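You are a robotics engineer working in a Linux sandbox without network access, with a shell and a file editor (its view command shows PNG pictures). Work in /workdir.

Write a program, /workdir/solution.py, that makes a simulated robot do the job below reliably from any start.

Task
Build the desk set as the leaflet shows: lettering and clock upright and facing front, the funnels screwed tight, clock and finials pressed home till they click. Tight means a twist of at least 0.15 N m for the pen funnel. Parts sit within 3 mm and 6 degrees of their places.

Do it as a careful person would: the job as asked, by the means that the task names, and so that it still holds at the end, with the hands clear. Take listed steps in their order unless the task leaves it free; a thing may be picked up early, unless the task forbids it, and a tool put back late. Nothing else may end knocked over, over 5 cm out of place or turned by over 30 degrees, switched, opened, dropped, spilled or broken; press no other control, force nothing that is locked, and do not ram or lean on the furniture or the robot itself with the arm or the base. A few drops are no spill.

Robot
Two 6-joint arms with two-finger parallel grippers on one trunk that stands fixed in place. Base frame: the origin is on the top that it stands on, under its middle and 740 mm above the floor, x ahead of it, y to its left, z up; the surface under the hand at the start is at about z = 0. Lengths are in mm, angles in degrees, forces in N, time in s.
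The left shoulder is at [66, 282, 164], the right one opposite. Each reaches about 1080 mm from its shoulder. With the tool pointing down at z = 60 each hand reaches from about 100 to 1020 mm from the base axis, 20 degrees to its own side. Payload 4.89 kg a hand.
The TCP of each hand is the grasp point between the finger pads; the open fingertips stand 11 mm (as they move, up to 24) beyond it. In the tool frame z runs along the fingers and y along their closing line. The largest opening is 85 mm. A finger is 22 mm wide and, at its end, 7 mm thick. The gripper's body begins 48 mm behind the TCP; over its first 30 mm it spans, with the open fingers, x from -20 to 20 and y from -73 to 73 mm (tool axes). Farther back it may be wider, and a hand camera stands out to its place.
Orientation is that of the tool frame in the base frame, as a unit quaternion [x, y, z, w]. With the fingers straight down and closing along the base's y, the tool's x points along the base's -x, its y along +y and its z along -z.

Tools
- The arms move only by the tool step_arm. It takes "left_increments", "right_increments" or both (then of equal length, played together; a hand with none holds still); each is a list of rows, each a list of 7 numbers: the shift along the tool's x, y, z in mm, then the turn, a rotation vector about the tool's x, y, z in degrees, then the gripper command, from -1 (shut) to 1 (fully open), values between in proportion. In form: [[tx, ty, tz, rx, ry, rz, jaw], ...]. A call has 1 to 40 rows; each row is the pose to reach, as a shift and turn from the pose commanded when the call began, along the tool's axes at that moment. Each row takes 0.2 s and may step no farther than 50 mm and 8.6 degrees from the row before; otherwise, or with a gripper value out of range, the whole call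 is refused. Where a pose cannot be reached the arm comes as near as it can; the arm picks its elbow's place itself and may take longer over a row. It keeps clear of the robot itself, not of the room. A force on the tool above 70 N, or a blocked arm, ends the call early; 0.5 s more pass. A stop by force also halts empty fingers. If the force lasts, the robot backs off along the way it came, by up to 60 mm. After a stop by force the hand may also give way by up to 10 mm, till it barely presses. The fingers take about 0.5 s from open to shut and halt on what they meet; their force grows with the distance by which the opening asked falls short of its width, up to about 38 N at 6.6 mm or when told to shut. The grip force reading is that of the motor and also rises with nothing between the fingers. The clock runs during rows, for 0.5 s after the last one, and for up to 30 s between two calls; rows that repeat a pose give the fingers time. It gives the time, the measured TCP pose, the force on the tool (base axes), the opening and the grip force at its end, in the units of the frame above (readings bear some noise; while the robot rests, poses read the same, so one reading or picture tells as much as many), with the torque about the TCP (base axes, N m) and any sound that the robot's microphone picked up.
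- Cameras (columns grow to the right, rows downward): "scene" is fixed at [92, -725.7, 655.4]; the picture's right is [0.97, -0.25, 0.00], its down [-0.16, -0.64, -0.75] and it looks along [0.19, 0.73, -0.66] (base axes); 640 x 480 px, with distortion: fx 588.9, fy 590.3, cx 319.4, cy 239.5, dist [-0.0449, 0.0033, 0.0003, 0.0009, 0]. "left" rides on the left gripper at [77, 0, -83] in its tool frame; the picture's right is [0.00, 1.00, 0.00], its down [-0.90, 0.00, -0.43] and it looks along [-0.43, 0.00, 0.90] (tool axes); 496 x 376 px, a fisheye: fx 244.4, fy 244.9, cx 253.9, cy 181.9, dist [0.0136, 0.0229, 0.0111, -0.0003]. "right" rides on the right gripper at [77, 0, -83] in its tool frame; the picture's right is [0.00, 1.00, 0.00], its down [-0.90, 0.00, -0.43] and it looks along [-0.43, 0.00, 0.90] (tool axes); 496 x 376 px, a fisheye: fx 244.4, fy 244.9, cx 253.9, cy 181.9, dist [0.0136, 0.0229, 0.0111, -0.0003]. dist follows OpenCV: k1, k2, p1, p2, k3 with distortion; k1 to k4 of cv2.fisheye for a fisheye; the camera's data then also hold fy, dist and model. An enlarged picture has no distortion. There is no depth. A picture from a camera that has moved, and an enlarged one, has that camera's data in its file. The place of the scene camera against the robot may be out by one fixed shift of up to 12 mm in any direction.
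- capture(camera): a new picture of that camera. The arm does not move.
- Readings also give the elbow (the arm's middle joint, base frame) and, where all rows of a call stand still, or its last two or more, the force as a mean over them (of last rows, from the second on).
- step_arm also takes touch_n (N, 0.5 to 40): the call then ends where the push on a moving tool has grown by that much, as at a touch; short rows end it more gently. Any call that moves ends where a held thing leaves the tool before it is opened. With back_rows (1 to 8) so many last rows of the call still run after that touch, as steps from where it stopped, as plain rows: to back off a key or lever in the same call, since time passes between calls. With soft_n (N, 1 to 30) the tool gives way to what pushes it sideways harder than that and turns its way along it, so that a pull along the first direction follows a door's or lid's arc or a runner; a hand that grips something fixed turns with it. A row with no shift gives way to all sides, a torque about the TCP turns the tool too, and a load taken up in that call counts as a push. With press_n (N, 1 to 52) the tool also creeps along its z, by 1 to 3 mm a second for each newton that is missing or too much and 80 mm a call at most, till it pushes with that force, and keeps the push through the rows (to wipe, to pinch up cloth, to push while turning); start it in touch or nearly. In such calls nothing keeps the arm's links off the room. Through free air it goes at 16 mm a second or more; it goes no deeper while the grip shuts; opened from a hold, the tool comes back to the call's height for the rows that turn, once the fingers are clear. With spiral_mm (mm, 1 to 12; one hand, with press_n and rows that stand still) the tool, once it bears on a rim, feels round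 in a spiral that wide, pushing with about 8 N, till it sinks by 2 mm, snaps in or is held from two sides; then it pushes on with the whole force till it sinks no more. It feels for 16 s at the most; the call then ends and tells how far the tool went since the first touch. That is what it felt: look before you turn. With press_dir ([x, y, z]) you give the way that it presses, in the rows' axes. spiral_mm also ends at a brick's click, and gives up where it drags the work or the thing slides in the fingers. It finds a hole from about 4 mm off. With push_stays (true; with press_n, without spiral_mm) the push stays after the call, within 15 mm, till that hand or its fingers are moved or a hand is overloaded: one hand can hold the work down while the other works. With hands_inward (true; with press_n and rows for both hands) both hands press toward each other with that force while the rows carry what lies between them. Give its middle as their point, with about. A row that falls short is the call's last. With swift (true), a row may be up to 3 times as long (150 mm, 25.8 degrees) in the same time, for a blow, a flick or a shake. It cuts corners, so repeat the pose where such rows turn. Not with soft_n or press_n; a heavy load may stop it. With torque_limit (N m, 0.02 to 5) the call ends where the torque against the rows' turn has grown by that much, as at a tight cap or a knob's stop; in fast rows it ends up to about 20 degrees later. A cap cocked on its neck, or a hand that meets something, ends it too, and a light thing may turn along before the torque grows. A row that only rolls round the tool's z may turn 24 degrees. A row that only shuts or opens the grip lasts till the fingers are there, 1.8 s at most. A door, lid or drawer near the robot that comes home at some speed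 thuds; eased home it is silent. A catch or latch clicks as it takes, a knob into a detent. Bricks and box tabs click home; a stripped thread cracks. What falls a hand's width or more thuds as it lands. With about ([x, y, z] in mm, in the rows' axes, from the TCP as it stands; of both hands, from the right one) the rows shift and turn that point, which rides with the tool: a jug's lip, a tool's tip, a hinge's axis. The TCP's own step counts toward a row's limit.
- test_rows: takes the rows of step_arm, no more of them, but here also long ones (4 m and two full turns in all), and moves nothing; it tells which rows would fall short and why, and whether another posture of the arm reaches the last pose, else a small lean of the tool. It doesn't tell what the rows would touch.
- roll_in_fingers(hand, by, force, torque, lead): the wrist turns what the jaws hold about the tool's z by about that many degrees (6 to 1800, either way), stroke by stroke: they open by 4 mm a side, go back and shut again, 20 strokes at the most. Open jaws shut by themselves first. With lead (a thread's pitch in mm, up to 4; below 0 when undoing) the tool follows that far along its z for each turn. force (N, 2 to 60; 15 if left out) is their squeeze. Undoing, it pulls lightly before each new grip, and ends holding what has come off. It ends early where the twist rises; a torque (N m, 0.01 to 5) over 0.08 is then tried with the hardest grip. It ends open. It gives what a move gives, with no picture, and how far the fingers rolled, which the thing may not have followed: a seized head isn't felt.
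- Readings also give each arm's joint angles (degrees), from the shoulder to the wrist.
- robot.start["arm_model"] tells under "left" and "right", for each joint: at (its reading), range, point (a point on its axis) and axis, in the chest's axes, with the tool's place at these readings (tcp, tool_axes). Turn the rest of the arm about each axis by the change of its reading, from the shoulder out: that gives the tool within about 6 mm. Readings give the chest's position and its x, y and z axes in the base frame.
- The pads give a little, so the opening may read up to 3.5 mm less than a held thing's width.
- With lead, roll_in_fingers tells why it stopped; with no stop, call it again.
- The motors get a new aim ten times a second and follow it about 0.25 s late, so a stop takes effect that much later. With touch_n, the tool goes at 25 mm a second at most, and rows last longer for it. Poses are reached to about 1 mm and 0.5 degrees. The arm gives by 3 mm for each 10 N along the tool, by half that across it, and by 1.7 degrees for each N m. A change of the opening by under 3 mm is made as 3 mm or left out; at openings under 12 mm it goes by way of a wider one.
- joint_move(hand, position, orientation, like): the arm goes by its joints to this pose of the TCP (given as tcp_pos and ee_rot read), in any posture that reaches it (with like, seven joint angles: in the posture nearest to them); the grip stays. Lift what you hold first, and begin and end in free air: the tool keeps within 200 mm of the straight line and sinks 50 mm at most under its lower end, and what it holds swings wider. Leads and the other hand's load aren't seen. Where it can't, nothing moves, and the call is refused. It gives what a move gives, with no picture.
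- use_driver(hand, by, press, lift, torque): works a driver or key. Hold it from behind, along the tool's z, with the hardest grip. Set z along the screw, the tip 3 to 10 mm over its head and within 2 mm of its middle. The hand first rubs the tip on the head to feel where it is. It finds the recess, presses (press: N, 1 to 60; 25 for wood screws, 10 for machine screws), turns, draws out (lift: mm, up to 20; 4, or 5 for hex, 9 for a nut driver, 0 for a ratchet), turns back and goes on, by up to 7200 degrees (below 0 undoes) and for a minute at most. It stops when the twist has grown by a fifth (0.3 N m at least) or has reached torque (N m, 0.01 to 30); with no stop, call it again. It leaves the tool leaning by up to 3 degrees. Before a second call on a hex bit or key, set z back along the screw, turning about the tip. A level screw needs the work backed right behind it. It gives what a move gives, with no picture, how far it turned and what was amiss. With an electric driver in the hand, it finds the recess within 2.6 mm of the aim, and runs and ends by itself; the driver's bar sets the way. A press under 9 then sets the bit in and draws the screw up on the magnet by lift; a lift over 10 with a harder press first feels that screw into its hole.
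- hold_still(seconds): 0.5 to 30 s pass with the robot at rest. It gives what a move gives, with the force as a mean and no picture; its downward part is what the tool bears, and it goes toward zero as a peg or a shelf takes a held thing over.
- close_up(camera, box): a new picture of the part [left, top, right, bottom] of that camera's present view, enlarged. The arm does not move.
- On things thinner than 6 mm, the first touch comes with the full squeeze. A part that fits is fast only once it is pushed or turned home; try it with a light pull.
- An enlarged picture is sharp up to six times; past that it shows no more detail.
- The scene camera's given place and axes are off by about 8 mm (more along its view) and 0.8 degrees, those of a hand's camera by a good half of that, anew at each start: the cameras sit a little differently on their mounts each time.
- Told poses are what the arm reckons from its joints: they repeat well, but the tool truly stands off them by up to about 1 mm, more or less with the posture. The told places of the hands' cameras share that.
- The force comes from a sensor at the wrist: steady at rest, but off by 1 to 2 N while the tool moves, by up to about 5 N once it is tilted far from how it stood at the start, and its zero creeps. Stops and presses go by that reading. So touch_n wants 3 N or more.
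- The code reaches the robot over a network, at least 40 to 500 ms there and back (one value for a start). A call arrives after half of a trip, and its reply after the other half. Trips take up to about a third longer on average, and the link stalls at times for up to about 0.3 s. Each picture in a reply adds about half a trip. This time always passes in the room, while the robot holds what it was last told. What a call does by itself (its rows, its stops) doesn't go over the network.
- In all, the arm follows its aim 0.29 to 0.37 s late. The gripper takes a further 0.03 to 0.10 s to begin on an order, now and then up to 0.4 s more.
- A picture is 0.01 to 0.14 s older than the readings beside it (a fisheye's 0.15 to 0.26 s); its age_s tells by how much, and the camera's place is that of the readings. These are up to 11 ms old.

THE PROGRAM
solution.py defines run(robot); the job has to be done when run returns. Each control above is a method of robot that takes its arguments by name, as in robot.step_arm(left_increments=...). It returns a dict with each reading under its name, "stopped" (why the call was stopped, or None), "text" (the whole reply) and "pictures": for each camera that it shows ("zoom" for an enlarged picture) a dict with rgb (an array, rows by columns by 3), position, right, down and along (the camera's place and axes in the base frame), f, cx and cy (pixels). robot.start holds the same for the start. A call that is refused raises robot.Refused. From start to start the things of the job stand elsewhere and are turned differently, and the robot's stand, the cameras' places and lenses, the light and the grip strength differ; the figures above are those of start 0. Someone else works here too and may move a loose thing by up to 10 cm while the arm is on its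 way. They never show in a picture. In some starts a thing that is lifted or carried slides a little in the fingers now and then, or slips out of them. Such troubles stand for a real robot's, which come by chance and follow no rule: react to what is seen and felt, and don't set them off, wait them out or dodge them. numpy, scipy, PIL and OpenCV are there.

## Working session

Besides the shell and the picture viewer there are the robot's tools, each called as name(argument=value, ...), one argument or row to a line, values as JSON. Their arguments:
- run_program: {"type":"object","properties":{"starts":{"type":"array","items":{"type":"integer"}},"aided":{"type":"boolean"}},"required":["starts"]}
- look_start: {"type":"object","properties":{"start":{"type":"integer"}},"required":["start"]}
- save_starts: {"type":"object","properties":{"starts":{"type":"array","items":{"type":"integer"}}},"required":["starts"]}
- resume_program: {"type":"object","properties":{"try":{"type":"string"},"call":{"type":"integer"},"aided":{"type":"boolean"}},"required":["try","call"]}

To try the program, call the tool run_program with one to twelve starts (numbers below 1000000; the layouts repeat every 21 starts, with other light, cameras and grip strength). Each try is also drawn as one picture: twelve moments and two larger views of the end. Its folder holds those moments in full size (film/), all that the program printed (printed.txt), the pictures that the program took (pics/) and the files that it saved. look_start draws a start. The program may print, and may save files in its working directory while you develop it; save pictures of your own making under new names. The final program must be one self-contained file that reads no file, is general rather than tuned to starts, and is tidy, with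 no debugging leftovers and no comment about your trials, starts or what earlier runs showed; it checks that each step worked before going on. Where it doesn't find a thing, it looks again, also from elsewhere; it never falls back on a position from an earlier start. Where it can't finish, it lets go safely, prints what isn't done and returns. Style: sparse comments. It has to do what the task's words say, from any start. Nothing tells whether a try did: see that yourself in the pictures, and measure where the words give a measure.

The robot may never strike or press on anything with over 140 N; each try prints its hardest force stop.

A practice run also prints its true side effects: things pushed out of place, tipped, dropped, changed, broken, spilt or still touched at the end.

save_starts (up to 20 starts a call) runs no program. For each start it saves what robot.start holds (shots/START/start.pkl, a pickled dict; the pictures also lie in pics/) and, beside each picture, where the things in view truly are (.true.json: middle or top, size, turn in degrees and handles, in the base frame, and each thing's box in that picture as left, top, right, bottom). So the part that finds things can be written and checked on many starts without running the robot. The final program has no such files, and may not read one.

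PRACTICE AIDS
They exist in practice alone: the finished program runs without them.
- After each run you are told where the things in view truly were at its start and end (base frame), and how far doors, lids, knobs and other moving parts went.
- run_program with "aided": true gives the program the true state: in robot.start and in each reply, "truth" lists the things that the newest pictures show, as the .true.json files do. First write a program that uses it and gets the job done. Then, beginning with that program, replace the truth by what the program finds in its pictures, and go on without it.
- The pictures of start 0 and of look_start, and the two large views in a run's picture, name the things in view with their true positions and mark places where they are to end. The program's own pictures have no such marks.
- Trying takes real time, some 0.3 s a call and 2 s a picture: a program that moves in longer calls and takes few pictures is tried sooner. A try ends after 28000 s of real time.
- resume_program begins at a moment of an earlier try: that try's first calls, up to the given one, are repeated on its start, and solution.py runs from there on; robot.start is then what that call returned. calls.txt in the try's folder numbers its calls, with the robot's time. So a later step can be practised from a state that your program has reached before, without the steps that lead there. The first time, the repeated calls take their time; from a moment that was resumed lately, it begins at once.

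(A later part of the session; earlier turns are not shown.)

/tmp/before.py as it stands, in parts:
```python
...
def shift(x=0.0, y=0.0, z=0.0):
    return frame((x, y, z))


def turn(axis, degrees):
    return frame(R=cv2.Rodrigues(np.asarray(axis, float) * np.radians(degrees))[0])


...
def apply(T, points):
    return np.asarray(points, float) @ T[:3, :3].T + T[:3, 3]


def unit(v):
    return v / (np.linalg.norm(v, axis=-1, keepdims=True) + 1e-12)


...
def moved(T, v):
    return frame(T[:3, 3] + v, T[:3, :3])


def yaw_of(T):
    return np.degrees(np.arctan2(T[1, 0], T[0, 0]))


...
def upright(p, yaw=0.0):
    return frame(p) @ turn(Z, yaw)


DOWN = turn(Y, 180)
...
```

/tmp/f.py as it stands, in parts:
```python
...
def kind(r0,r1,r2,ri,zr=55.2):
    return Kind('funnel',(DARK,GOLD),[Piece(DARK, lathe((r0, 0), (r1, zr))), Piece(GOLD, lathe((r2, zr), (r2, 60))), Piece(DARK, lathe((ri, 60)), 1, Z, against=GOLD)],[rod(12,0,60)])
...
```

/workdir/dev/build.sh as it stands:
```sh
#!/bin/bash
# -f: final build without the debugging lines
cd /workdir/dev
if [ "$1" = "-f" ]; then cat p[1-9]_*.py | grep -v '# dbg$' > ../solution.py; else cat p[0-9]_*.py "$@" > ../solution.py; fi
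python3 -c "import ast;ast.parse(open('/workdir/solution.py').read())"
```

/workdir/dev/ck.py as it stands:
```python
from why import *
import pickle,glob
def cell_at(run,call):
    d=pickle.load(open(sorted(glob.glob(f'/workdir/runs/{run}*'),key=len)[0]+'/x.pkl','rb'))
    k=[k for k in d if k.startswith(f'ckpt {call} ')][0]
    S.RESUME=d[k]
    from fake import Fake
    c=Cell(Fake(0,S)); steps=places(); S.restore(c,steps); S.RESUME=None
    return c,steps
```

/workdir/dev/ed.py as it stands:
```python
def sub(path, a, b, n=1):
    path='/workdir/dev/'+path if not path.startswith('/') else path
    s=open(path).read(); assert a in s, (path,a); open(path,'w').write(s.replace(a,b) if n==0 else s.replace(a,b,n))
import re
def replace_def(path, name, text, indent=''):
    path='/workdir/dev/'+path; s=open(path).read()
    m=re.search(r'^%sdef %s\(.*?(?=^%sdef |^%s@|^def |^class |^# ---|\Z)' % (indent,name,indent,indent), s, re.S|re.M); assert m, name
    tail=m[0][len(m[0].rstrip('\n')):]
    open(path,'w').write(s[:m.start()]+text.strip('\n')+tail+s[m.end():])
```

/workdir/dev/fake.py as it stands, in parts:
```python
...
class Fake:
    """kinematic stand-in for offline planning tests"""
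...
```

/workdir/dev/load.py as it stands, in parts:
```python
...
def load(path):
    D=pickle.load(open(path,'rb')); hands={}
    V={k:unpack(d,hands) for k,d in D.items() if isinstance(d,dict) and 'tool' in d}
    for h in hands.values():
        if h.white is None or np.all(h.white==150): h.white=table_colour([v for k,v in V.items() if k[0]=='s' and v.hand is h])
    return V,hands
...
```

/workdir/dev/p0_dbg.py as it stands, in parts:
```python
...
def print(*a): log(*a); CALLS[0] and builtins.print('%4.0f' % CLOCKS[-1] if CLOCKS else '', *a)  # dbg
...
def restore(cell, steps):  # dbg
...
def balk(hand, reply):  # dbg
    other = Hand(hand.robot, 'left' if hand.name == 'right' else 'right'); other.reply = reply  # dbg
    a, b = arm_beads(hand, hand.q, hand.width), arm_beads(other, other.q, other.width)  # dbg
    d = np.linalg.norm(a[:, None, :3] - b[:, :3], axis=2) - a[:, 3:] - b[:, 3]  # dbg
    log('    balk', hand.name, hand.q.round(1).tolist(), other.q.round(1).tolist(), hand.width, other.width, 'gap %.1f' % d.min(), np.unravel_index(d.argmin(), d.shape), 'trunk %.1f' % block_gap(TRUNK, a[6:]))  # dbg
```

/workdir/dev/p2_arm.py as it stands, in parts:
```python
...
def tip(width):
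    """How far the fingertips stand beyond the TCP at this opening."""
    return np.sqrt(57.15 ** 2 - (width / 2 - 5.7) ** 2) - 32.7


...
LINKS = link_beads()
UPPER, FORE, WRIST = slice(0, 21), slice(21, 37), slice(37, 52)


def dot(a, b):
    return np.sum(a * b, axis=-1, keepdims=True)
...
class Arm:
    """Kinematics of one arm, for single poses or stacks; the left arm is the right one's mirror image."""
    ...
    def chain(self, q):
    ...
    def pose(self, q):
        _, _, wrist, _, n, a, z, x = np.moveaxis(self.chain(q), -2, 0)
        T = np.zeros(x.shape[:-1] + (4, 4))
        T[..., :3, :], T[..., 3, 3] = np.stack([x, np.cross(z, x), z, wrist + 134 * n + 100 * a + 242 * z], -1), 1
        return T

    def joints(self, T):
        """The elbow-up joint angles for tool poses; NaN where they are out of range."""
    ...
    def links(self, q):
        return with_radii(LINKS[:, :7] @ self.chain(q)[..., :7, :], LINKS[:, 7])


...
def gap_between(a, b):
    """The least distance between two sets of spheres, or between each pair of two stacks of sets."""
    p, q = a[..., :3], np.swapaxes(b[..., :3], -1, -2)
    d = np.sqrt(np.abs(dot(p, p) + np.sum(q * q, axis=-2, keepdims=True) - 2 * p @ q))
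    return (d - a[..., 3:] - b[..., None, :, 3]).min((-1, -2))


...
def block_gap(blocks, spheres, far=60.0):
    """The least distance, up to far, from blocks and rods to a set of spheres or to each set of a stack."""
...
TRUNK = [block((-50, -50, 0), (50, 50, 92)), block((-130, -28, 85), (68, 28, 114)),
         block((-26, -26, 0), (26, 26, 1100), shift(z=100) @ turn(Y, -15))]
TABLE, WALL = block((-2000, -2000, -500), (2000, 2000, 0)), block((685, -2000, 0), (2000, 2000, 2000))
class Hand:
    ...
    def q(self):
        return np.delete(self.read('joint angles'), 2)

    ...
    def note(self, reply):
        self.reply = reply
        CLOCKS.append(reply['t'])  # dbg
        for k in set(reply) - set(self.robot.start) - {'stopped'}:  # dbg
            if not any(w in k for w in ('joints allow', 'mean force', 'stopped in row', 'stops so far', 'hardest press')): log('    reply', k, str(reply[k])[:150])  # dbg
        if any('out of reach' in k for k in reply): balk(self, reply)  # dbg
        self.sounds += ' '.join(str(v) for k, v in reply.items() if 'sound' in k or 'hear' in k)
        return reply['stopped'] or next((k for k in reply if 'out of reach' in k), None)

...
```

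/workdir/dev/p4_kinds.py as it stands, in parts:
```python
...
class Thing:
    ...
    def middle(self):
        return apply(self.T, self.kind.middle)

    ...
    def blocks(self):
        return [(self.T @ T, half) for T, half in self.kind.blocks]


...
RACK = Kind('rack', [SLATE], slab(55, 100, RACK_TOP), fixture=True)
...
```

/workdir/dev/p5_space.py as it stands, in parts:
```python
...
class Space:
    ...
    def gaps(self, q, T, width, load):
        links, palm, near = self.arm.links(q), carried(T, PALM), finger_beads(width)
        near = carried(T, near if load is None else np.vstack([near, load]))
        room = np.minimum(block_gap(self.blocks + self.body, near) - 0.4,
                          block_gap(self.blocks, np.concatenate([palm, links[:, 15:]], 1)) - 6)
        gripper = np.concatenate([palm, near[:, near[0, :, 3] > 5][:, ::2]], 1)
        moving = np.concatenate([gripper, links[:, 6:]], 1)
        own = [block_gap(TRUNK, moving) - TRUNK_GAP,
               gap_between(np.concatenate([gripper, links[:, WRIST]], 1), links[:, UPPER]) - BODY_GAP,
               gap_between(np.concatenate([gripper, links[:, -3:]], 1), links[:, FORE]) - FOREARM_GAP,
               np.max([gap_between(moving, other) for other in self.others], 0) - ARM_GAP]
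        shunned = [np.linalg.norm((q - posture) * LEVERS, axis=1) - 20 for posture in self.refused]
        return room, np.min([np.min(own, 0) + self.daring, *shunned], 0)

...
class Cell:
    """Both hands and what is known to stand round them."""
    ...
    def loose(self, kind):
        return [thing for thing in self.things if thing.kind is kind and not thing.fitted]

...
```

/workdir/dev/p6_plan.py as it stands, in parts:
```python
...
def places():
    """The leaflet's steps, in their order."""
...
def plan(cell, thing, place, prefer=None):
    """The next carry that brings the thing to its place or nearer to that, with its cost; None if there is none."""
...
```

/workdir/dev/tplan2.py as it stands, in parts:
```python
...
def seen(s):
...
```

View /workdir/runs/050_start55/film.png

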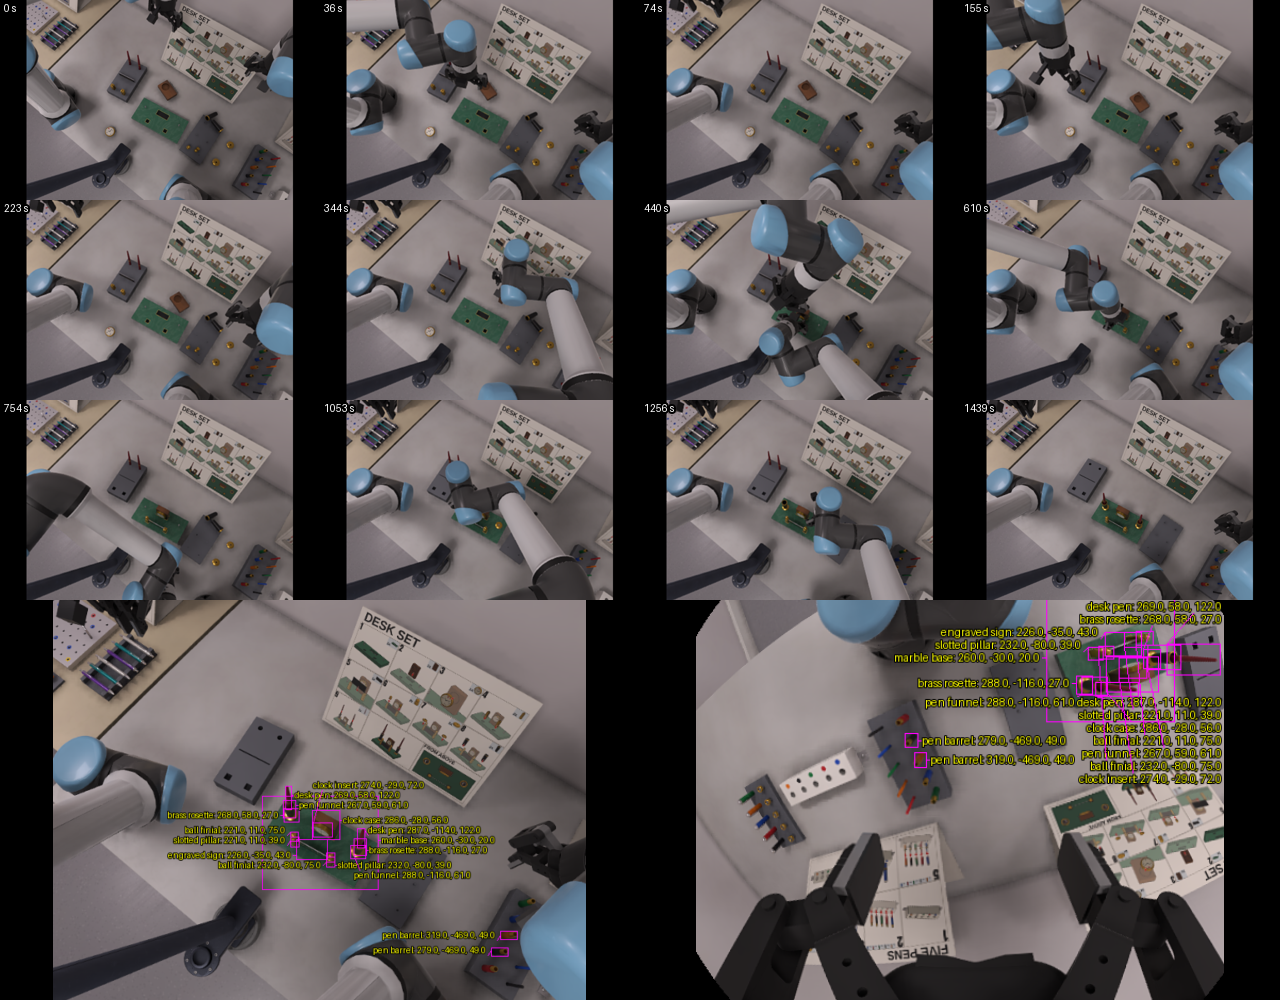

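```bash
cd /workdir; cat dev/why.py | head -20; awk '$1+0>=100 && $1+0<=266' runs/050_start55/log.txt | cut -c1-330; cat > /tmp/t.py <<'E'
from ck import *
from builtins import print
import json
D=pickle.load(open('runs/050_start55/x.pkl','rb'))
print([k for k in D if k.startswith('ckpt')][:6])
ks=[k for k in D if 'clock case pre' in k]; print(ks)
c,steps=cell_at('050_start55',135)
for t in c.things: print(t.kind.name,t.T[:3,3].round(),round(yaw_of(t.T)))
for k in ks[:2]:
    T=D[k]['tool']; h=c.hands[D[k]['name']=='right']; print(k,h.name,T[:3,3],T[:3,2])
    for d in (0,20,40,60):
        P=T@shift(z=d); q=h.arm.joints(P); L=h.arm.links(q)
        print(d,P[:3,3].round(),q.round(1),'wrist',h.arm.chain(q)[2].round(),'elbow',h.arm.chain(q)[1].round())
        for t in c.things:
            g=[block_gap(t.blocks(),L[s],200.) for s in (UPPER,FORE,WRIST)]
            if min(g)<80: print('    ',t.kind.name,np.round(g))
        print('     trunk',[round(block_gap(TRUNK,L[s],300.)) for s in (UPPER,FORE,WRIST)],'wall',round(block_gap([WALL],L,300.)), 'table',round(block_gap([TABLE],L[15:],300.)))
E
./py /tmp/t.py
```

```text
from tplan2 import *
def why(c,h,T,w,skip):
    q=h.arm.joints(T)
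    if np.isnan(q[0]):
        keep=S.JOINT_RANGE.copy(); S.JOINT_RANGE[:]=[[-999,999]]*6; q=h.arm.joints(T); S.JOINT_RANGE[:]=keep
        return 'range '+' '.join(f'q{i+1}={q[i]:.0f}' for i in range(6) if not keep[i,0]<=q[i]<=keep[i,1])
    L=h.arm.links(q); G={'fing':(carried(T,finger_beads(w)),.4),'palm':(carried(T,PALM),6),'link':(L[15:],6)}
    o=[(block_gap(b,s)-m,g+'/'+n) for n,b in [('table',[TABLE])]+[(t.kind.name[:6],t.blocks()) for t in c.things if t not in skip] for g,(s,m) in G.items()]
    grip=np.vstack([G['palm'][0],G['fing'][0][G['fing'][0][:,3]>5]])
    o+=[(block_gap(TRUNK,grip)-TRUNK_GAP,'grip/trunk'),(block_gap(TRUNK,L[6:])-TRUNK_GAP,'link/trunk'),(gap_between(np.vstack([grip,L[WRIST]]),L[UPPER])-BODY_GAP,'/upper'),(gap_between(grip,L[FORE])-BODY_GAP,'/fore')]
    o+=[(max(gap_between(np.vstack([grip,L[6:]]),x) for x in c.space(h).others)-ARM_GAP,'/otherarm')]
    return ' '.join(f'{n}{g:.1f}' for g,n in sorted(o)[:2] if g<0) or 'ok'
def whytake(c,t,grips,spare=9):
    print('==',t.kind.name,t.middle.round(1),'axis',t.T[:3,2].round(2))
    for g in grips:
        T=t.T@g.tool
        if T[2,2]<-.3: print('  tilt %.0f cam%s'%(angle_between(-T[:3,2],Z),'up' if T[2,0]>0 else 'dn'),*['| '+why(c,h,T,g.width+spare,[t]) for h in c.hands])
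 102 lens right 6 [-1.75  2.77 -0.63 -0.2  -0.12  0.16] [260.26 -29.4    0.59] -83.25920825032104
 102 found [('base', 260, -29, 20), ('rack', 328, 218, 18), ('sign', 328, 218, 41), ('pillar', 250, 236, 51), ('pillar', 258, 180, 51), ('pen', 399, 255, 81), ('pen', 409, 202, 81), ('board', 304, -232, 6), ("neighbour's work", 316, -476, 18), ("neighbour's work", 320, 664, 18), ('leaflet', 555, -176, 42), ('clock case', 404, 29
 102 ckpt 58 clock case
 141   examined clock case right [0.0] [ 1.19  0.86 -1.13]
 141 Trying again: the clock case is not where it was.
 166 found [('base', 260, -29, 20), ('rack', 328, 218, 18), ('sign', 328, 218, 41), ('pillar', 251, 236, 51), ('pillar', 259, 180, 51), ('pen', 399, 255, 81), ('pen', 409, 201, 81), ('board', 304, -231, 6), ("neighbour's work", 316, -476, 18), ("neighbour's work", 324, 664, 18), ('leaflet', 555, -175, 42), ('clock case', 387, -5
 226 found [('base', 260, -29, 20), ('rack', 329, 218, 18), ('sign', 329, 218, 41), ('pillar', 251, 236, 51), ('pillar', 259, 180, 51), ('pen', 399, 255, 81), ('pen', 409, 201, 81), ('board', 305, -231, 6), ("neighbour's work", 320, -484, 18), ("neighbour's work", 324, 664, 18), ('leaflet', 556, -175, 42), ('clock case', 387, -5
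 226 ckpt 123 clock case
 265   examined clock case left [0.98] [ 0.9  -1.04 -1.81]
 265   marks [-2.26  0.    3.    0.  ]
 265   at [388.   -52.67  10.02] axis [ 0.35  0.94 -0.01] yaw -20.6 True
 265 clock case left tilt 55 to [416. -56.   0.]
['ckpt 58 clock case', 'ckpt 123 clock case', 'ckpt 135 clock case', 'ckpt 148 held clock case', 'ckpt 155 clock case', 'ckpt 168 held clock case']
['064 clock case pre', '067 clock case pre', '071 clock case pre']
base [260. -29.   0.] -83
rack [329. 218.   0.] -82
sign [329. 218.  24.] -82
pillar [251. 236.  22.] -82
pillar [259. 180.  22.] -82
pen [399. 257.   6.] -82
pen [407. 201.   6.] -82
board [ 305. -231.    0.] -90
neighbour's work [ 320. -484.    0.] 0
neighbour's work [324. 664.   0.] 0
leaflet [626. -46.   0.] -89
clock case [372. -94.  11.] -21
rosette [ 256. -339.    0.] 5
rosette [ 358. -352.   -0.] -7
finial [ 235. -205.   11.] -4
finial [ 260. -243.   19.] 90
funnel [ 444. -224.   10.] -54
clock [ 82. 121.   2.] -1
funnel [ 400. -227.   21.] 111
064 clock case pre left [402.35 -16.7   55.38] [-0.2  -0.54 -0.82]
0 [402. -17.  55.] [ 22.4  19.6 123.7 145.   54.7 -87.6] wrist [409. 277. 250.] elbow [192. 366. 564.]
     pen [200.  51.  49.]
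     pen [200.  69.  52.]
     trunk [175, 239, 283] wall 186 table 135
20 [398. -28.  39.] [ 23.7  22.4 123.7 148.7  54.8 -85.9] wrist [409. 267. 232.] elbow [208. 355. 557.]
     pen [200.  32.  31.]
     pen [200.  49.  34.]
     trunk [176, 241, 270] wall 190 table 119
40 [394. -38.  23.] [ 25.1  25.2 123.4 152.3  54.9 -84.2] wrist [409. 257. 214.] elbow [224. 343. 549.]
     pen [200.  14.  14.]
     pen [200.  28.  17.]
     trunk [178, 243, 258] wall 194 table 103
60 [391. -49.   6.] [ 26.5  28.1 123.  155.7  55.  -82.6] wrist [409. 247. 196.] elbow [239. 331. 539.]
     pen [200.  -3.  -4.]
     pen [200.   8.  -0.]
     clock case [200. 200.  75.]
     trunk [179, 244, 247] wall 198 table 86
067 clock case pre right [405.62  -3.95  55.44] [-0.25 -0.66 -0.71]
0 [406.  -4.  55.] [ 43.8  40.6  78.9  77.4 107.6 -18.4] wrist [506.   8. 294.] elbow [ 260. -229.  487.]
     pen [200. 200.  46.]
     neighbour's work [ 63. 200. 200.]
     trunk [164, 181, 300] wall 127 table 119
20 [401. -17.  41.] [ 43.3  40.   82.5  80.5 107.9 -18.8] wrist [499.  -6. 279.] elbow [ 259. -233.  490.]
     pen [200. 200.  47.]
     neighbour's work [ 63. 200. 200.]
     trunk [166, 184, 300] wall 134 table 105
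40 [396. -30.  27.] [ 42.8  39.5  86.   83.6 108.3 -19.2] wrist [493. -20. 265.] elbow [ 258. -237.  492.]
     pen [200. 200.  45.]
     neighbour's work [ 63. 200. 200.]
     trunk [168, 186, 300] wall 140 table 91
60 [391. -44.  13.] [ 42.2  39.1  89.2  86.7 108.6 -19.6] wrist [486. -33. 251.] elbow [ 258. -240.  494.]
     pen [200. 200.  46.]
     neighbour's work [ 63. 200. 200.]
     clock case [200. 191.  79.]
     trunk [170, 188, 300] wall 147 table 77
```

```bash
cd /workdir; cat runs/050_start55/pics/000_scene.json | tr -d ' \n' | cut -c1-400; echo; cat > solution.py <<'E'
import numpy as np
def run(robot):
    s = robot.start
    for k, v in s.items():
        if k not in ('pictures', 'arm_model', 'truth', 'text'): print(k, v)
    print(s.get('text'))
    for cam in ('scene', 'right', 'left'):
        r = robot.capture(camera=cam)
    for t in r.get('truth', ()): print(t['name'], t.get('centre'), t.get('tilt'))
    robot.close_up(camera='scene', box=[130, 60, 370, 300])
E
```

```text
{"position":[56.3,-165.7,981.2],"right":[0.593,-0.8052,0.0],"down":[-0.7536,-0.555,-0.3522],"along":[0.2836,0.2089,-0.9359],"f":503.7,"cx":319.4,"cy":239.5,"fy":504.9,"dist":[-0.0449,0.0033,0.0003,0.0009,0],"model":"radial","age_s":0.048}
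```

resume_program(
  try="050_start55",
  call=134,
  aided=true,
)

```text
start 55: the program ran to its end; ended at 283 s after 4 calls; force stops 0; side effects: none; picture: runs/051_start55/film.png
truly, at the start (base frame, mm): marble base middle [260.0, -30.0, 20.0], turned -83.0 degrees; brass rosette middle [255.0, -340.0, 5.0], turned 123.0 degrees; desk pen middle [399.0, 255.0, 81.0], turned -82.0 degrees; slotted pillar middle [250.0, 236.0, 51.0], turned -82.0 degrees; brass rosette middle [358.0, -353.0, 5.0], turned -122.0 degrees; desk pen middle [408.0, 202.0, 81.0], turned -82.0 degrees; slotted pillar middle [258.0, 180.0, 51.0], turned -172.0 degrees; engraved sign middle [328.0, 219.0, 41.0], turned -82.0 degrees; clock case middle [403.0, 30.0, 11.0], turned -21.0 degrees; pen funnel middle [418.0, -213.0, 19.0], turned -46.0 degrees; ball finial middle [234.0, -205.0, 25.0], turned -90.0 degrees; pen funnel middle [390.0, -256.0, 23.0], turned 155.0 degrees; ball finial middle [247.0, -241.0, 19.0], turned -111.0 degrees; clock insert middle [81.0, 121.0, 9.0], turned -32.0 degrees; desk set leaflet middle [625.0, -50.0, 133.0], turned -89.0 degrees; desk set rack middle [328.0, 219.0, 18.0], turned -82.0 degrees
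truly, at the end (base frame, mm): marble base middle [260.0, -30.0, 20.0], turned -83.0 degrees; brass rosette middle [255.0, -340.0, 5.0], turned 123.0 degrees; desk pen middle [399.0, 253.0, 81.0], turned -83.0 degrees; slotted pillar middle [250.0, 236.0, 51.0], turned -82.0 degrees; brass rosette middle [358.0, -353.0, 5.0], turned -122.0 degrees; desk pen middle [408.0, 202.0, 81.0], turned -82.0 degrees; slotted pillar middle [258.0, 180.0, 51.0], turned -172.0 degrees; engraved sign middle [328.0, 219.0, 41.0], turned -82.0 degrees; clock case middle [387.0, -53.0, 11.0], turned -21.0 degrees; pen funnel middle [418.0, -213.0, 19.0], turned -46.0 degrees; ball finial middle [234.0, -205.0, 25.0], turned -90.0 degrees; pen funnel middle [390.0, -256.0, 23.0], turned 155.0 degrees; ball finial middle [247.0, -241.0, 19.0], turned -111.0 degrees; clock insert middle [81.0, 121.0, 9.0], turned -32.0 degrees; trim board middle [304.0, -233.0, 11.0], turned -90.0 degrees; desk set leaflet middle [625.0, -50.0, 133.0], turned -89.0 degrees
784, 0.542, -0.242, 0.181]
left_force [0.9, -0.8, -0.6]
left_wrist_torque [0.06, 0.11, -0.09]
left_gripper_width 72.3
left_grasp_force 0.0
left_joint angles [25.2, 22.8, 0.0, 122.5, 149.9, 55.1, -84.1]
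left_elbow [206.1, 343.9, 556.0]
right_tcp_pos [279.2, -356.5, 442.9]
right_ee_rot [0.175, 0.985, -0.003, -0.002]
right_force [0.0, 0.2, -0.2]
right_wrist_torque [-0.03, 0.01, 0.0]
right_gripper_width 85.2
right_grasp_force 0.1
right_joint angles [-19.3, -37.6, 0.0, 99.5, 61.7, 90.4, 0.8]
right_elbow [-182.0, -328.0, 500.9]
left joints allow a turn about the tool's z of [90.0, -260.0]
the left forearm leant on something, up to 82 N 
chest position [0.0, -0.0, 164.0]
chest axes [[1.0, 0.0, 0.0], [0.0, 1.0, 0.0], [0.0, 0.0, 1.0]]
hardest press of base, trunk or arm so far 80 N
stops so far 1
stopped in row 9 (left hand) the arm was blocked (forearm on something outside); the commanded pose is now the measured one
t: 282.1
left_tcp_pos: [399.6, -41.2, 44.1]
left_ee_rot: [0.784, 0.542, -0.242, 0.181]
left_force: [0.9, -0.8, -0.6]
left_wrist_torque: [0.06, 0.11, -0.09]
left_gripper_width: 72.3
left_grasp_force: 0.0
left_joint angles: [25.2, 22.8, 0.0, 122.5, 149.9, 55.1, -84.1]
left_elbow: [206.1, 343.9, 556.0]
right_tcp_pos: [279.2, -356.5, 442.9]
right_ee_rot: [0.175, 0.985, -0.003, -0.002]
right_force: [0.0, 0.2, -0.2]
right_wrist_torque: [-0.03, 0.01, 0.0]
right_gripper_width: 85.2
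right_grasp_force: 0.1
right_joint angles: [-19.3, -37.6, 0.0, 99.5, 61.7, 90.4, 0.8]
right_elbow: [-182.0, -328.0, 500.9]
left joints allow a turn about the tool's z of: [90.0, -260.0]
the left forearm leant on something, up to 82 N
chest position: [0.0, -0.0, 164.0]
chest axes: [[1.0, 0.0, 0.0], [0.0, 1.0, 0.0], [0.0, 0.0, 1.0]]
hardest press of base, trunk or arm so far: 80 N
stops so far: 1
stopped in row 9 (left hand): the arm was blocked (forearm on something outside); the commanded pose is now the measured one
marble base [260.0, -30.0, 20.0] 0
brass rosette [255.0, -340.0, 5.0] 0
desk pen [399.0, 253.0, 81.0] 4
slotted pillar [250.0, 236.0, 51.0] 0
brass rosette [358.0, -353.0, 5.0] 0
desk pen [408.0, 202.0, 81.0] 2
slotted pillar [258.0, 180.0, 51.0] 0
engraved sign [328.0, 219.0, 41.0] 0
clock case [387.0, -53.0, 11.0] 0
pen funnel [418.0, -213.0, 19.0] 71
ball finial [234.0, -205.0, 25.0] 0
pen funnel [390.0, -256.0, 23.0] 88
ball finial [247.0, -241.0, 19.0] 93
clock insert [81.0, 121.0, 9.0] 0
trim board [304.0, -233.0, 11.0] 0
desk set leaflet [625.0, -50.0, 133.0] 0
```

```bash
cd /workdir; dev/build.sh; ls runs/051_start55/pics; python3 -c "
import cv2,glob,numpy as np
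fs=sorted(glob.glob('runs/051_start55/pics/*.png'))
z=cv2.imread([f for f in fs if 'zoom' in f][-1]); s=cv2.imread([f for f in fs if 'scene' in f][-1]); r=cv2.imread([f for f in fs if 'right' in f][-1])
H=480
cv2.imwrite('/tmp/o.png',np.hstack([cv2.resize(a,(a.shape[1]*H//a.shape[0],H)) for a in (z,r)]))"; cat > /tmp/t.py <<'E'
from ck import *
from builtins import print
c,steps=cell_at('050_start55',135)
h=c.hands[0]; q=np.array([25.2, 22.8, 122.5, 149.9, 55.1, -84.1])
ch=h.arm.chain(q); print(ch.round(2)); print(h.arm.pose(q)[:3,3])
for top in ((399,251,156),(408,202,156)):
    v=np.array(top)-ch[2]; f=unit(ch[2]-ch[1]); n=ch[4]; print('along',v@f,'n',v@n,'perp',v@np.cross(f,n))
E
./py /tmp/t.py; grep -n -B6 -A2 "leant" runs/039_start37/log.txt | cut -c1-160 | head -24
```

```text
158_scene.json
158_scene.png
159_right.json
159_right.png
160_left.json
160_left.png
161_zoom.json
161_zoom.png
[[ 60.   420.   164.  ]
 [209.02 349.88 555.79]
 [410.94 254.86 233.51]
 [  0.    -0.     1.  ]
 [ -0.43  -0.9    0.  ]
 [  0.9   -0.42   0.08]
 [ -0.18  -0.55  -0.82]
 [  0.3    0.76  -0.58]]
[399.53 -40.89  43.69]
along 58.511696895517545 n 8.576592026197716 perp 51.655348905921414
along 75.02457669170968 n 49.08110397294702 perp 27.807721921415215
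43- 334   load [ 0.36 -0.41 -0.13  0.02  0.11 -0.16] shares [0.88 0.82] 44.5
44- 337   feel None left 0.19 off [ 0.22  0.69 -0.21  0.02 -0.27  0.19] F [0.  0.6 1.2] 
45- 340 ckpt 159 clock
46- 350   examined clock left [1.0] [-0.49 -0.01 -0.12]
47- 350   at [493.38 360.69   8.36] axis [0. 0. 1.] yaw -120.4 share 0.99 True
48- 350 clock left cost 29 tilt 63 to place
49: 359     reply the left wrist leant on something, up to 53 N 
50- 359     reply hardest press of base, trunk or arm so far 51 N
51- 359     reply stops so far 1
52- 359 Trying again: the left hand was stopped on its way: stopped in row 13 (left hand): the arm was blocked (hand on something outside); the commanded pose i
53- 359 ckpt 164 clock
54: 368     reply the left wrist leant on something, up to 11 N 
55- 368     reply hardest press of base, trunk or arm so far 51 N
56- 368     reply stops so far 1
--
58- 370     reply hardest press of base, trunk or arm so far 51 N
59- 370   examined clock left [1.0] [-0.16 -0.15 -0.25]
60- 370   at [493.18 360.52   8.2 ] axis [0. 0. 1.] yaw -120.4 share 0.99 True
61- 370 clock left cost 44 tilt 63 to place
62- 378     reply hardest press of base, trunk or arm so far 54 N
63- 378     reply stops so far 2
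64: 378     reply the left wrist leant on something, up to 55 N 
65- 378 Trying again: the left hand was stopped on its way: stopped in row 14 (left hand): the arm was blocked (hand on something outside); the commanded pose i
66- 378 ckpt 169 clock
```

View /tmp/o.png

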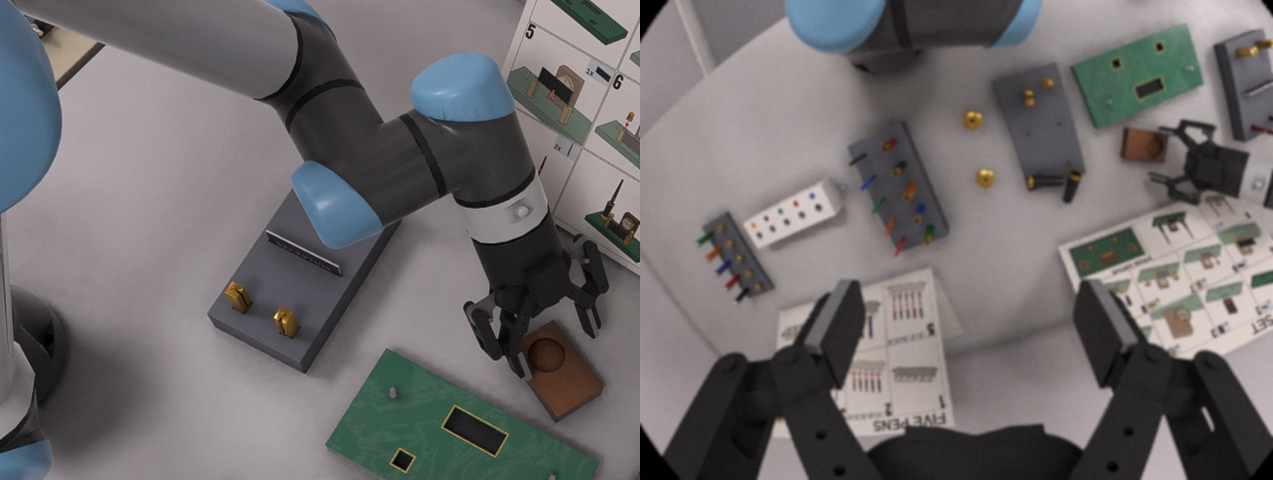

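```bash
cd /workdir; cut -c1-200 runs/030_start0/printed.txt | head -70; cat runs/030_start0/calls.txt | tail -42 | tr '\n' ';'; tail -30 runs/030_start0/solution.py
```

```text
tilt 0 sharp corner height/force [(np.float64(-0.59), np.float64(5.1)), (np.float64(-0.65), np.float64(10.1))] 45.5
tilt 30 sharp corner height/force [(np.float64(-0.52), np.float64(3.0)), (np.float64(-0.52), np.float64(9.3))] 45.5
tilt 45 sharp corner height/force [(np.float64(-0.64), np.float64(2.0)), (np.float64(-0.74), np.float64(8.9))] 45.2
  48     reply the left forearm leant on something, up to 53 N 
  48     reply hardest press of base, trunk or arm so far 53 N
  52     reply hardest press of base, trunk or arm so far 53 N
  52     reply the left forearm leant on something, up to 48 N 
tilt -45 sharp corner height/force [(np.float64(-0.61), np.float64(5.2)), (np.float64(-0.63), np.float64(9.9))] 45.5
  53     reply hardest press of base, trunk or arm so far 53 N
  57     reply hardest press of base, trunk or arm so far 53 N
  58     reply the left wrist leant on something, up to 45 N 
  58     reply stops so far 1
  58     reply hardest press of base, trunk or arm so far 53 N
  59     reply stops so far 2
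  59     reply the left wrist leant on something, up to 63 N 
  59     reply hardest press of base, trunk or arm so far 53 N
  62     reply the left wrist leant on something, up to 11 N 
  62     reply stops so far 2
  62     reply hardest press of base, trunk or arm so far 53 N
  66     reply stops so far 2
  66     reply hardest press of base, trunk or arm so far 53 N
  66     reply the left wrist leant on something, up to 18 N 
tilt 57 sharp corner height/force [(np.float64(26.04), np.float64(-0.1)), (np.float64(8.11), np.float64(1.8))] 45.2
  67     reply the left wrist leant on something, up to 67 N 
  67     reply stops so far 3
  67     reply hardest press of base, trunk or arm so far 67 N
  69     reply stops so far 3
  69     reply hardest press of base, trunk or arm so far 67 N
{'stopped': None, 'text': "left hand would fall short: row 2, 3, 4 (row 2: the arm would meet the robot's body; short by 11.0 mm and 0.0 degrees; no clear posture reaches the last pose from here; it d
{'stopped': None, 'text': 'every row is in reach', 'every row is in reach': ''}
  71     reply left hand out of reach, approached as far as the arm can row 3 (row 3: the arm would meet the robot's body; short by 32.0 mm and 0.0 degrees)
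  71     reply stops so far 3
  71     reply hardest press of base, trunk or arm so far 67 N
  71     balk left [-9.0, -49.0, 150.3, 101.0, 90.1, -8.9] [14.6, 6.6, 96.8, 103.4, 90.0, 14.6] 45.2 85.3 gap 414.6 (np.int64(8), np.int64(8)) trunk 60.0
t: 70.7
left_tcp_pos: [241.6, 313.5, 123.7]
left_ee_rot: [-0.001, 1.0, 0.0, -0.002]
left_force: [0.2, -1.1, 1.5]
left_wrist_torque: [0.19, 0.02, 0.0]
left_gripper_width: 45.2
left_grasp_force: 0.1
left_joint angles: [-9.0, -49.0, 0.0, 150.3, 101.0, 90.1, -8.9]
left_elbow: [-255.9, 362.9, 443.0]
left hand out of reach, approached as far as the arm can: row 3 (row 3: the arm would meet the robot's body; short by 32.0 mm and 0.0 degrees)
right_tcp_pos: [538.8, -156.6, 253.4]
right_ee_rot: [0.0, 1.0, 0.0, 0.0]
right_force: [-0.2, 0.0, 0.3]
right_wrist_torque: [0.0, -0.02, -0.01]
right_gripper_width: 85.3
right_grasp_force: 0.1
right_joint angles: [14.6, 6.6, 0.0, 96.8, 103.4, 90.0, 14.6]
right_e
1 2.3 s step_arm;2 3.8 s step_arm;3 5.9 s step_arm;4 9.4 s step_arm;5 12.9 s step_arm;6 14.4 s step_arm;7 16.4 s step_arm;8 18.5 s step_arm;9 22.0 s step_arm;10 25.5 s step_arm;11 27.1 s step_arm;12 28.5 s step_arm;13 30.6 s step_arm;14 34.1 s step_arm;15 37.6 s step_arm;16 39.1 s step_arm;17 42.8 s step_arm;18 44.9 s step_arm;19 48.4 s step_arm;20 51.8 s step_arm;21 53.3 s step_arm;22 56.6 s step_arm;23 57.6 s step_arm;24 58.6 s step_arm;25 62.1 s step_arm;26 65.6 s step_arm;27 66.6 s step_arm;28 69.3 s step_arm;29 69.4 s test_rows;30 69.4 s test_rows;31 70.7 s step_arm;        except Trouble as trouble:
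            print(f'The {hand.name} hand could not withdraw: {trouble}.')
    left = [place.kind.name for place in steps if not place.thing] or ['the last check']
    print('The desk set is built.' if done else f'Not done: {", ".join(left)}.')
_run = run  # dbg
def run(robot):  # dbg
    try: _run(robot)  # dbg
    except SystemExit: pass  # dbg
    finally: pickle.dump(SAVED, open('x.pkl', 'wb'))  # dbg
def run(robot):
    cell = Cell(robot); hand = cell.hands[0]
    hand.move(shift(500, 110, 120) @ DOWN, 45)
    for tilt in (0, 30, 45, -45, 57):
        R = turn(Y, tilt) @ DOWN
        corner = apply(R, (-11 * np.sign(tilt), 0, tip(45)))
        low = min(apply(R, (s * 11, 0, tip(45)))[2] for s in (1, -1))
        goal = moved(R, np.array([500, 110, -low]))
        hand.move(moved(goal, 30 * Z)); hand.move(moved(goal, 3 * Z), step=6)
        f0 = hand.read('force')[2]
        out = []
        for n in (4, 10):
            hand.play([hand.T] * 14, press_n=float(n + max(f0, -3)), press_dir=(-Z @ hand.T[:3, :3]).tolist())
            out.append((round(min(apply(hand.T, (s * 11, 0, tip(hand.width)))[2] for s in (1, -1)), 2), round(hand.read('force')[2] - f0, 1)))
        print('tilt', tilt, 'sharp corner height/force', out, hand.width)
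        hand.move(moved(goal, 60 * Z))
    hand.move(shift(300, 300, 200) @ DOWN)
    poses = line(hand.T, shift(170, 330, 30) @ DOWN, 60)
    r = robot.test_rows(**hand.rows(poses, 45)); print({k: v for k, v in r.items() if k != 'pictures'})
    r = robot.test_rows(**hand.rows(poses[:1], 45)); print({k: v for k, v in r.items() if k != 'pictures'})
    hand.move(poses[-1]); print(hand.reply['text'][:700])
```

```bash
cd /workdir; cat > /tmp/t.py <<'E'
from ck import *
from builtins import print
c,steps=cell_at('050_start55',135)
h=c.hands[0]
for tilt in (30,45,-45,57):
    R = turn(Y, tilt) @ DOWN
    low = min(apply(R, (s * 11, 0, tip(45)))[2] for s in (1, -1))
    goal = moved(R, np.array([500, 110, -low]))
    q=h.arm.joints(goal); ch=h.arm.chain(q); print(tilt,q.round(1),'wrist',ch[2].round(), 'w2',(ch[2]+134*ch[4]).round(),'w3',(ch[2]+134*ch[4]+100*ch[5]).round())
    L=h.arm.links(q)
    for top in ((431,262,156),(441,208,156),(283,240,80),(291,185,80)):
        v=np.array(top)-ch[2]; f=unit(ch[2]-ch[1]); n=ch[4]; print('   ',top,'along %.0f n %.0f perp %.0f'%(v@f,v@n,v@np.cross(f,n)),'gap', [round(gap_between(L[s],np.array([[*top,0.]]))) for s in (FORE,WRIST)])
    rack=Thing(RACK,upright((361,224,0),-81)); print('    rack',[round(block_gap(rack.blocks(),L[s],200.)) for s in (FORE,WRIST)],'table',[round(block_gap([TABLE],L[s],200.)) for s in (FORE,WRIST)])
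E
./py /tmp/t.py
```

```text
30 [16.9 32.6 95.1 98.8 81.7 14.7] wrist [576. 264. 282.] w2 [537. 135. 282.] w3 [621. 110. 234.]
    (431, 262, 156) along -32 n 44 perp 185 gap [144, 143]
    (441, 208, 156) along -12 n 92 perp 169 gap [146, 123]
    (283, 240, 80) along -93 n 108 perp 327 gap [299, 285]
    (291, 185, 80) along -74 n 158 perp 313 gap [304, 260]
    rack [200, 134] table [200, 112]
45 [15.6 40.7 83.9 80.6 79.  11.2] wrist [638. 258. 264.] w2 [602. 129. 264.] w3 [671. 110. 194.]
    (431, 262, 156) along -104 n 52 perp 202 gap [163, 183]
    (441, 208, 156) along -84 n 102 perp 189 gap [167, 151]
    (283, 240, 80) along -173 n 113 perp 342 gap [315, 309]
    (291, 185, 80) along -155 n 164 perp 330 gap [321, 285]
    rack [200, 140] table [200, 87]
-45 [ 30.   34.5 135.  210.4 110.7  22.2] wrist [330. 264. 129.] w2 [263. 148. 129.] w3 [329. 110. 194.]
    (431, 262, 156) along -11 n -49 perp -91 gap [64, 55]
    (441, 208, 156) along -4 n -7 perp -127 gap [83, 68]
    (283, 240, 80) along 43 n 44 perp 38 gap [24, 15]
    (291, 185, 80) along 49 n 88 perp 4 gap [51, 5]
    rack [49, 35] table [85, 68]
57 [14.9 48.  74.8 66.7 77.5  8.3] wrist [684. 254. 236.] w2 [649. 124. 236.] w3 [703. 110. 153.]
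    (431, 262, 156) along -164 n 57 perp 201 gap [163, 210]
    (441, 208, 156) along -144 n 107 perp 188 gap [169, 173]
    (283, 240, 80) along -238 n 117 perp 339 gap [311, 325]
    (291, 185, 80) along -219 n 168 perp 327 gap [308, 302]
    rack [200, 145] table [192, 60]
```

```bash
cd /workdir; cat > dev/tgaps.py <<'E'
from ck import *
from builtins import print
import sys
kinds={k.name:k for k in vars(S).values() if isinstance(k,Kind)}
arms={'left':Arm((60,420)),'right':Arm((60,-420))}
rows=[]
for r in sorted(glob.glob('runs/04[3-9]_*')+glob.glob('runs/05*')):
    try: D=pickle.load(open(r+'/x.pkl','rb'))
    except Exception: continue
    ck=None
    for k,v in D.items():
        if k.startswith('ckpt'): ck=v; continue
        if ck is None or not k.endswith(('pre','near','lay')): continue
        T=v['tool']; T=T@shift(z=40) if k.endswith('pre') else moved(T,-Z*(30 if k.endswith('lay') else 0 if 'clock near' in k else 40))
        arm=arms[v['name']]; q=arm.joints(T)
        if np.isnan(q[0]): continue
        L=arm.links(q); ch=arm.chain(q)
        for n,P,*_ in ck['things']:
            if n in k and not n=='pen': continue
            t=Thing(kinds[n],P)
            if n=='pen' and np.linalg.norm(t.middle[:2]-T[:2,3])<30 or t.middle[2]>130 and n!='leaflet': continue
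            g=[block_gap(t.blocks(),L[s],200.) for s in (slice(15,26),slice(26,37),slice(37,42),slice(42,47),slice(47,52))]
            rows.append((r[5:],k,n,g,block_gap(t.blocks(),np.r_[ch[2],0][None],300.)))
        g=[block_gap([TABLE],L[s],200.) for s in (slice(15,26),slice(26,37),slice(37,42),slice(42,47),slice(47,52))]
        rows.append((r[5:],k,'table',g,ch[2][2]))
print(len(rows))
for fixed in (False,True):
  R=[x for x in rows if (x[2] in ('leaflet',"neighbour's work"))==fixed]
  for i,name in enumerate(['elbow','fore','w1','w2','w3']):
    print(name,[(round(x[3][i]),x[0][4:].replace('start',''),x[2][:5]) for x in sorted(R,key=lambda x:x[3][i])[:9]], 'n<25:',sum(x[3][i]<25 for x in R))
  print('centre',[(round(x[4]),x[0][4:].replace('start',''),x[2][:5]) for x in sorted(R,key=lambda x:x[4])[:9]])
E
./py dev/tgaps.py
```

```text
26548
elbow [(126, '49', 'pen'), (126, '28', 'pen'), (134, '33', 'pen'), (137, '54', 'pen'), (139, '33', 'pilla'), (141, '54', 'pilla'), (149, '45', 'funne'), (150, '45', 'funne'), (151, '45', 'funne')] n<25: 0
fore [(14, '55', 'pen'), (27, '32', 'pen'), (27, '49', 'cased'), (27, '53', 'pen'), (27, '28', 'cased'), (28, '54', 'finia'), (28, '55', 'pen'), (29, '34', 'pen'), (37, '56', 'cased')] n<25: 1
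w1 [(6, '56', 'cased'), (11, '32', 'pen'), (11, '53', 'pen'), (14, '45', 'cased'), (14, '55', 'pen'), (14, '45', 'cased'), (15, '19', 'clock'), (16, '40', 'clock'), (16, '61', 'clock')] n<25: 19
w2 [(7, '19', 'clock'), (8, '40', 'clock'), (8, '61', 'clock'), (10, '45', 'pilla'), (10, '45', 'pilla'), (11, '45', 'clock'), (11, '45', 'cased'), (12, '45', 'cased'), (12, '52', 'pen')] n<25: 16
w3 [(14, '36', 'pen'), (15, '52', 'pen'), (16, '19', 'funne'), (17, '40', 'funne'), (17, '61', 'funne'), (17, '19', 'funne'), (19, '44', 'funne'), (23, '15', 'funne'), (23, '36', 'pen')] n<25: 9
centre [(58, '55', 'pen'), (70, '34', 'pen'), (71, '54', 'finia'), (71, '49', 'cased'), (72, '28', 'cased'), (74, '32', 'pen'), (74, '53', 'pen'), (76, '34', 'pen'), (76, '55', 'pen')]
elbow [(181, '58', 'neigh'), (200, '19', 'neigh'), (200, '19', 'neigh'), (200, '19', 'leafl'), (200, '19', 'neigh'), (200, '19', 'neigh'), (200, '19', 'leafl'), (200, '19', 'neigh'), (200, '19', 'neigh')] n<25: 0
fore [(22, '47', 'neigh'), (22, '26', 'neigh'), (27, '15', 'leafl'), (36, '33', 'leafl'), (36, '34', 'leafl'), (38, '36', 'leafl'), (44, '22', 'leafl'), (45, '57', 'neigh'), (46, '31', 'leafl')] n<25: 2
w1 [(16, '15', 'leafl'), (17, '47', 'neigh'), (17, '26', 'neigh'), (25, '36', 'leafl'), (25, '33', 'leafl'), (26, '34', 'leafl'), (30, '57', 'neigh'), (33, '22', 'leafl'), (36, '31', 'leafl')] n<25: 4
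w2 [(21, '23', 'leafl'), (22, '49', 'leafl'), (22, '65', 'leafl'), (23, '58', 'leafl'), (24, '44', 'leafl'), (27, '28', 'leafl'), (29, '47', 'neigh'), (29, '26', 'neigh'), (30, '34', 'leafl')] n<25: 5
w3 [(8, '47', 'neigh'), (9, '26', 'neigh'), (21, '23', 'leafl'), (21, '49', 'leafl'), (22, '65', 'leafl'), (23, '58', 'leafl'), (24, '44', 'leafl'), (24, '57', 'leafl'), (26, '55', 'leafl')] n<25: 8
centre [(64, '47', 'neigh'), (64, '26', 'neigh'), (67, '15', 'leafl'), (76, '33', 'leafl'), (76, '34', 'leafl'), (77, '36', 'leafl'), (83, '57', 'neigh'), (84, '22', 'leafl'), (86, '31', 'leafl')]
```

```bash
cd /workdir; cat > /tmp/e.py <<'E'
import sys; sys.path.insert(0, 'dev')
from ed import sub
sub('p2_arm.py', """UPPER, FORE, WRIST = slice(0, 21), slice(21, 37), slice(37, 52)
""", """UPPER, FORE, WRIST = slice(0, 21), slice(21, 37), slice(37, 52)
# Against the room the forearm counts as thicker, most of all at its square end.
BULK = np.outer(np.r_[np.zeros(25), np.full(11, 10), 38, np.full(15, 2)], (0, 0, 0, 1))
""")
sub('p5_space.py', "np.concatenate([palm, links[:, 15:]], 1)) - 6)", "np.concatenate([palm, (links + BULK)[:, 15:]], 1)) - 6)")
E
python3 /tmp/e.py; dev/build.sh; cat >> dev/tgaps.py <<'E'
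import time
todo=sorted({(x[0],x[1]) for x in rows if x[4]<100 or min(x[3][1:])<16})
print(len(todo)); seen=set(); B=S.BULK.copy()
for r,k in todo:
    D=pickle.load(open('runs/'+r+'/x.pkl','rb')); keys=list(D)
    ck=[c for c in keys[:keys.index(k)] if c.startswith('ckpt') and 'held' not in c][-1]
    if (r,ck) in seen: continue
    seen.add((r,ck)); S.RESUME=D[ck]
    from fake import Fake
    c=Cell(Fake(0,S)); steps=places(); S.restore(c,steps); S.RESUME=None
    place=next(p for p in steps if not p.thing); out=[]
    for b in (0,1):
        S.BULK[:]=B*b
        res=[plan(c,t,place) for t in c.loose(place.kind)]
        out.append([(round(float(x),0), m and m.hand.name[0]+('*' if m.rest is not None else '')) for x,m in res])
    print(r[4:],ck,k[4:],out[0],'->',out[1] if out[1]!=out[0] else 'same')
E
./py dev/tgaps.py | tail -n +14
```

```text
Still running in the background as job /tmp/bash_jobs.1000/b907325eb06d (pid 14734).
```

```bash
cat /tmp/bash_jobs.1000/b907325eb06d/stdout | grep -v " same$" | cut -c1-200; grep -c " same$" /tmp/bash_jobs.1000/b907325eb06d/stdout; tail -3 /tmp/bash_jobs.1000/b907325eb06d/stderr
```

```text
56
start28 ckpt 297 finial finial pre [(47.0, 'l*')] -> [(83.0, 'l*')]
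start58 ckpt 155 clock clock pre [(30.0, 'l')] -> [(39.0, 'r')]
start22 ckpt 437 funnel funnel lay [(35.0, 'l*')] -> [(39.0, 'l*')]
start26 ckpt 323 finial finial pre [(48.0, 'r*')] -> [(51.0, 'r*')]
start31 ckpt 124 clock clock pre [(34.0, 'r')] -> [(52.0, 'l*')]
start47 ckpt 317 finial finial pre [(49.0, 'r*')] -> [(52.0, 'r*')]
start49 ckpt 314 finial finial pre [(37.0, 'l*')] -> [(90.0, 'l*')]
start54 ckpt 422 funnel funnel lay [(42.0, 'l*')] -> [(48.0, 'l*')]
start56 ckpt 282 finial finial pre [(34.0, 'l*')] -> [(47.0, 'l*')]
start52 ckpt 124 clock clock pre [(34.0, 'r')] -> [(52.0, 'l*')]
42
```

```bash
cd /workdir; python3 - <<'E'
import sys; sys.path.insert(0, 'dev')
from ed import sub
sub('p2_arm.py', "        if any('out of reach' in k for k in reply): balk(self, reply)  # dbg\n", "        if any('out of reach' in k for k in reply): balk(self, reply)  # dbg\n        if any('leant' in k or 'hardest' in k for k in reply) and not hasattr(self, 'told'): self.told = print('LEANT', [k for k in reply if 'leant' in k], self.q.round(1).tolist())  # dbg\n")
E
dev/build.sh
```

```text
(no output)
```

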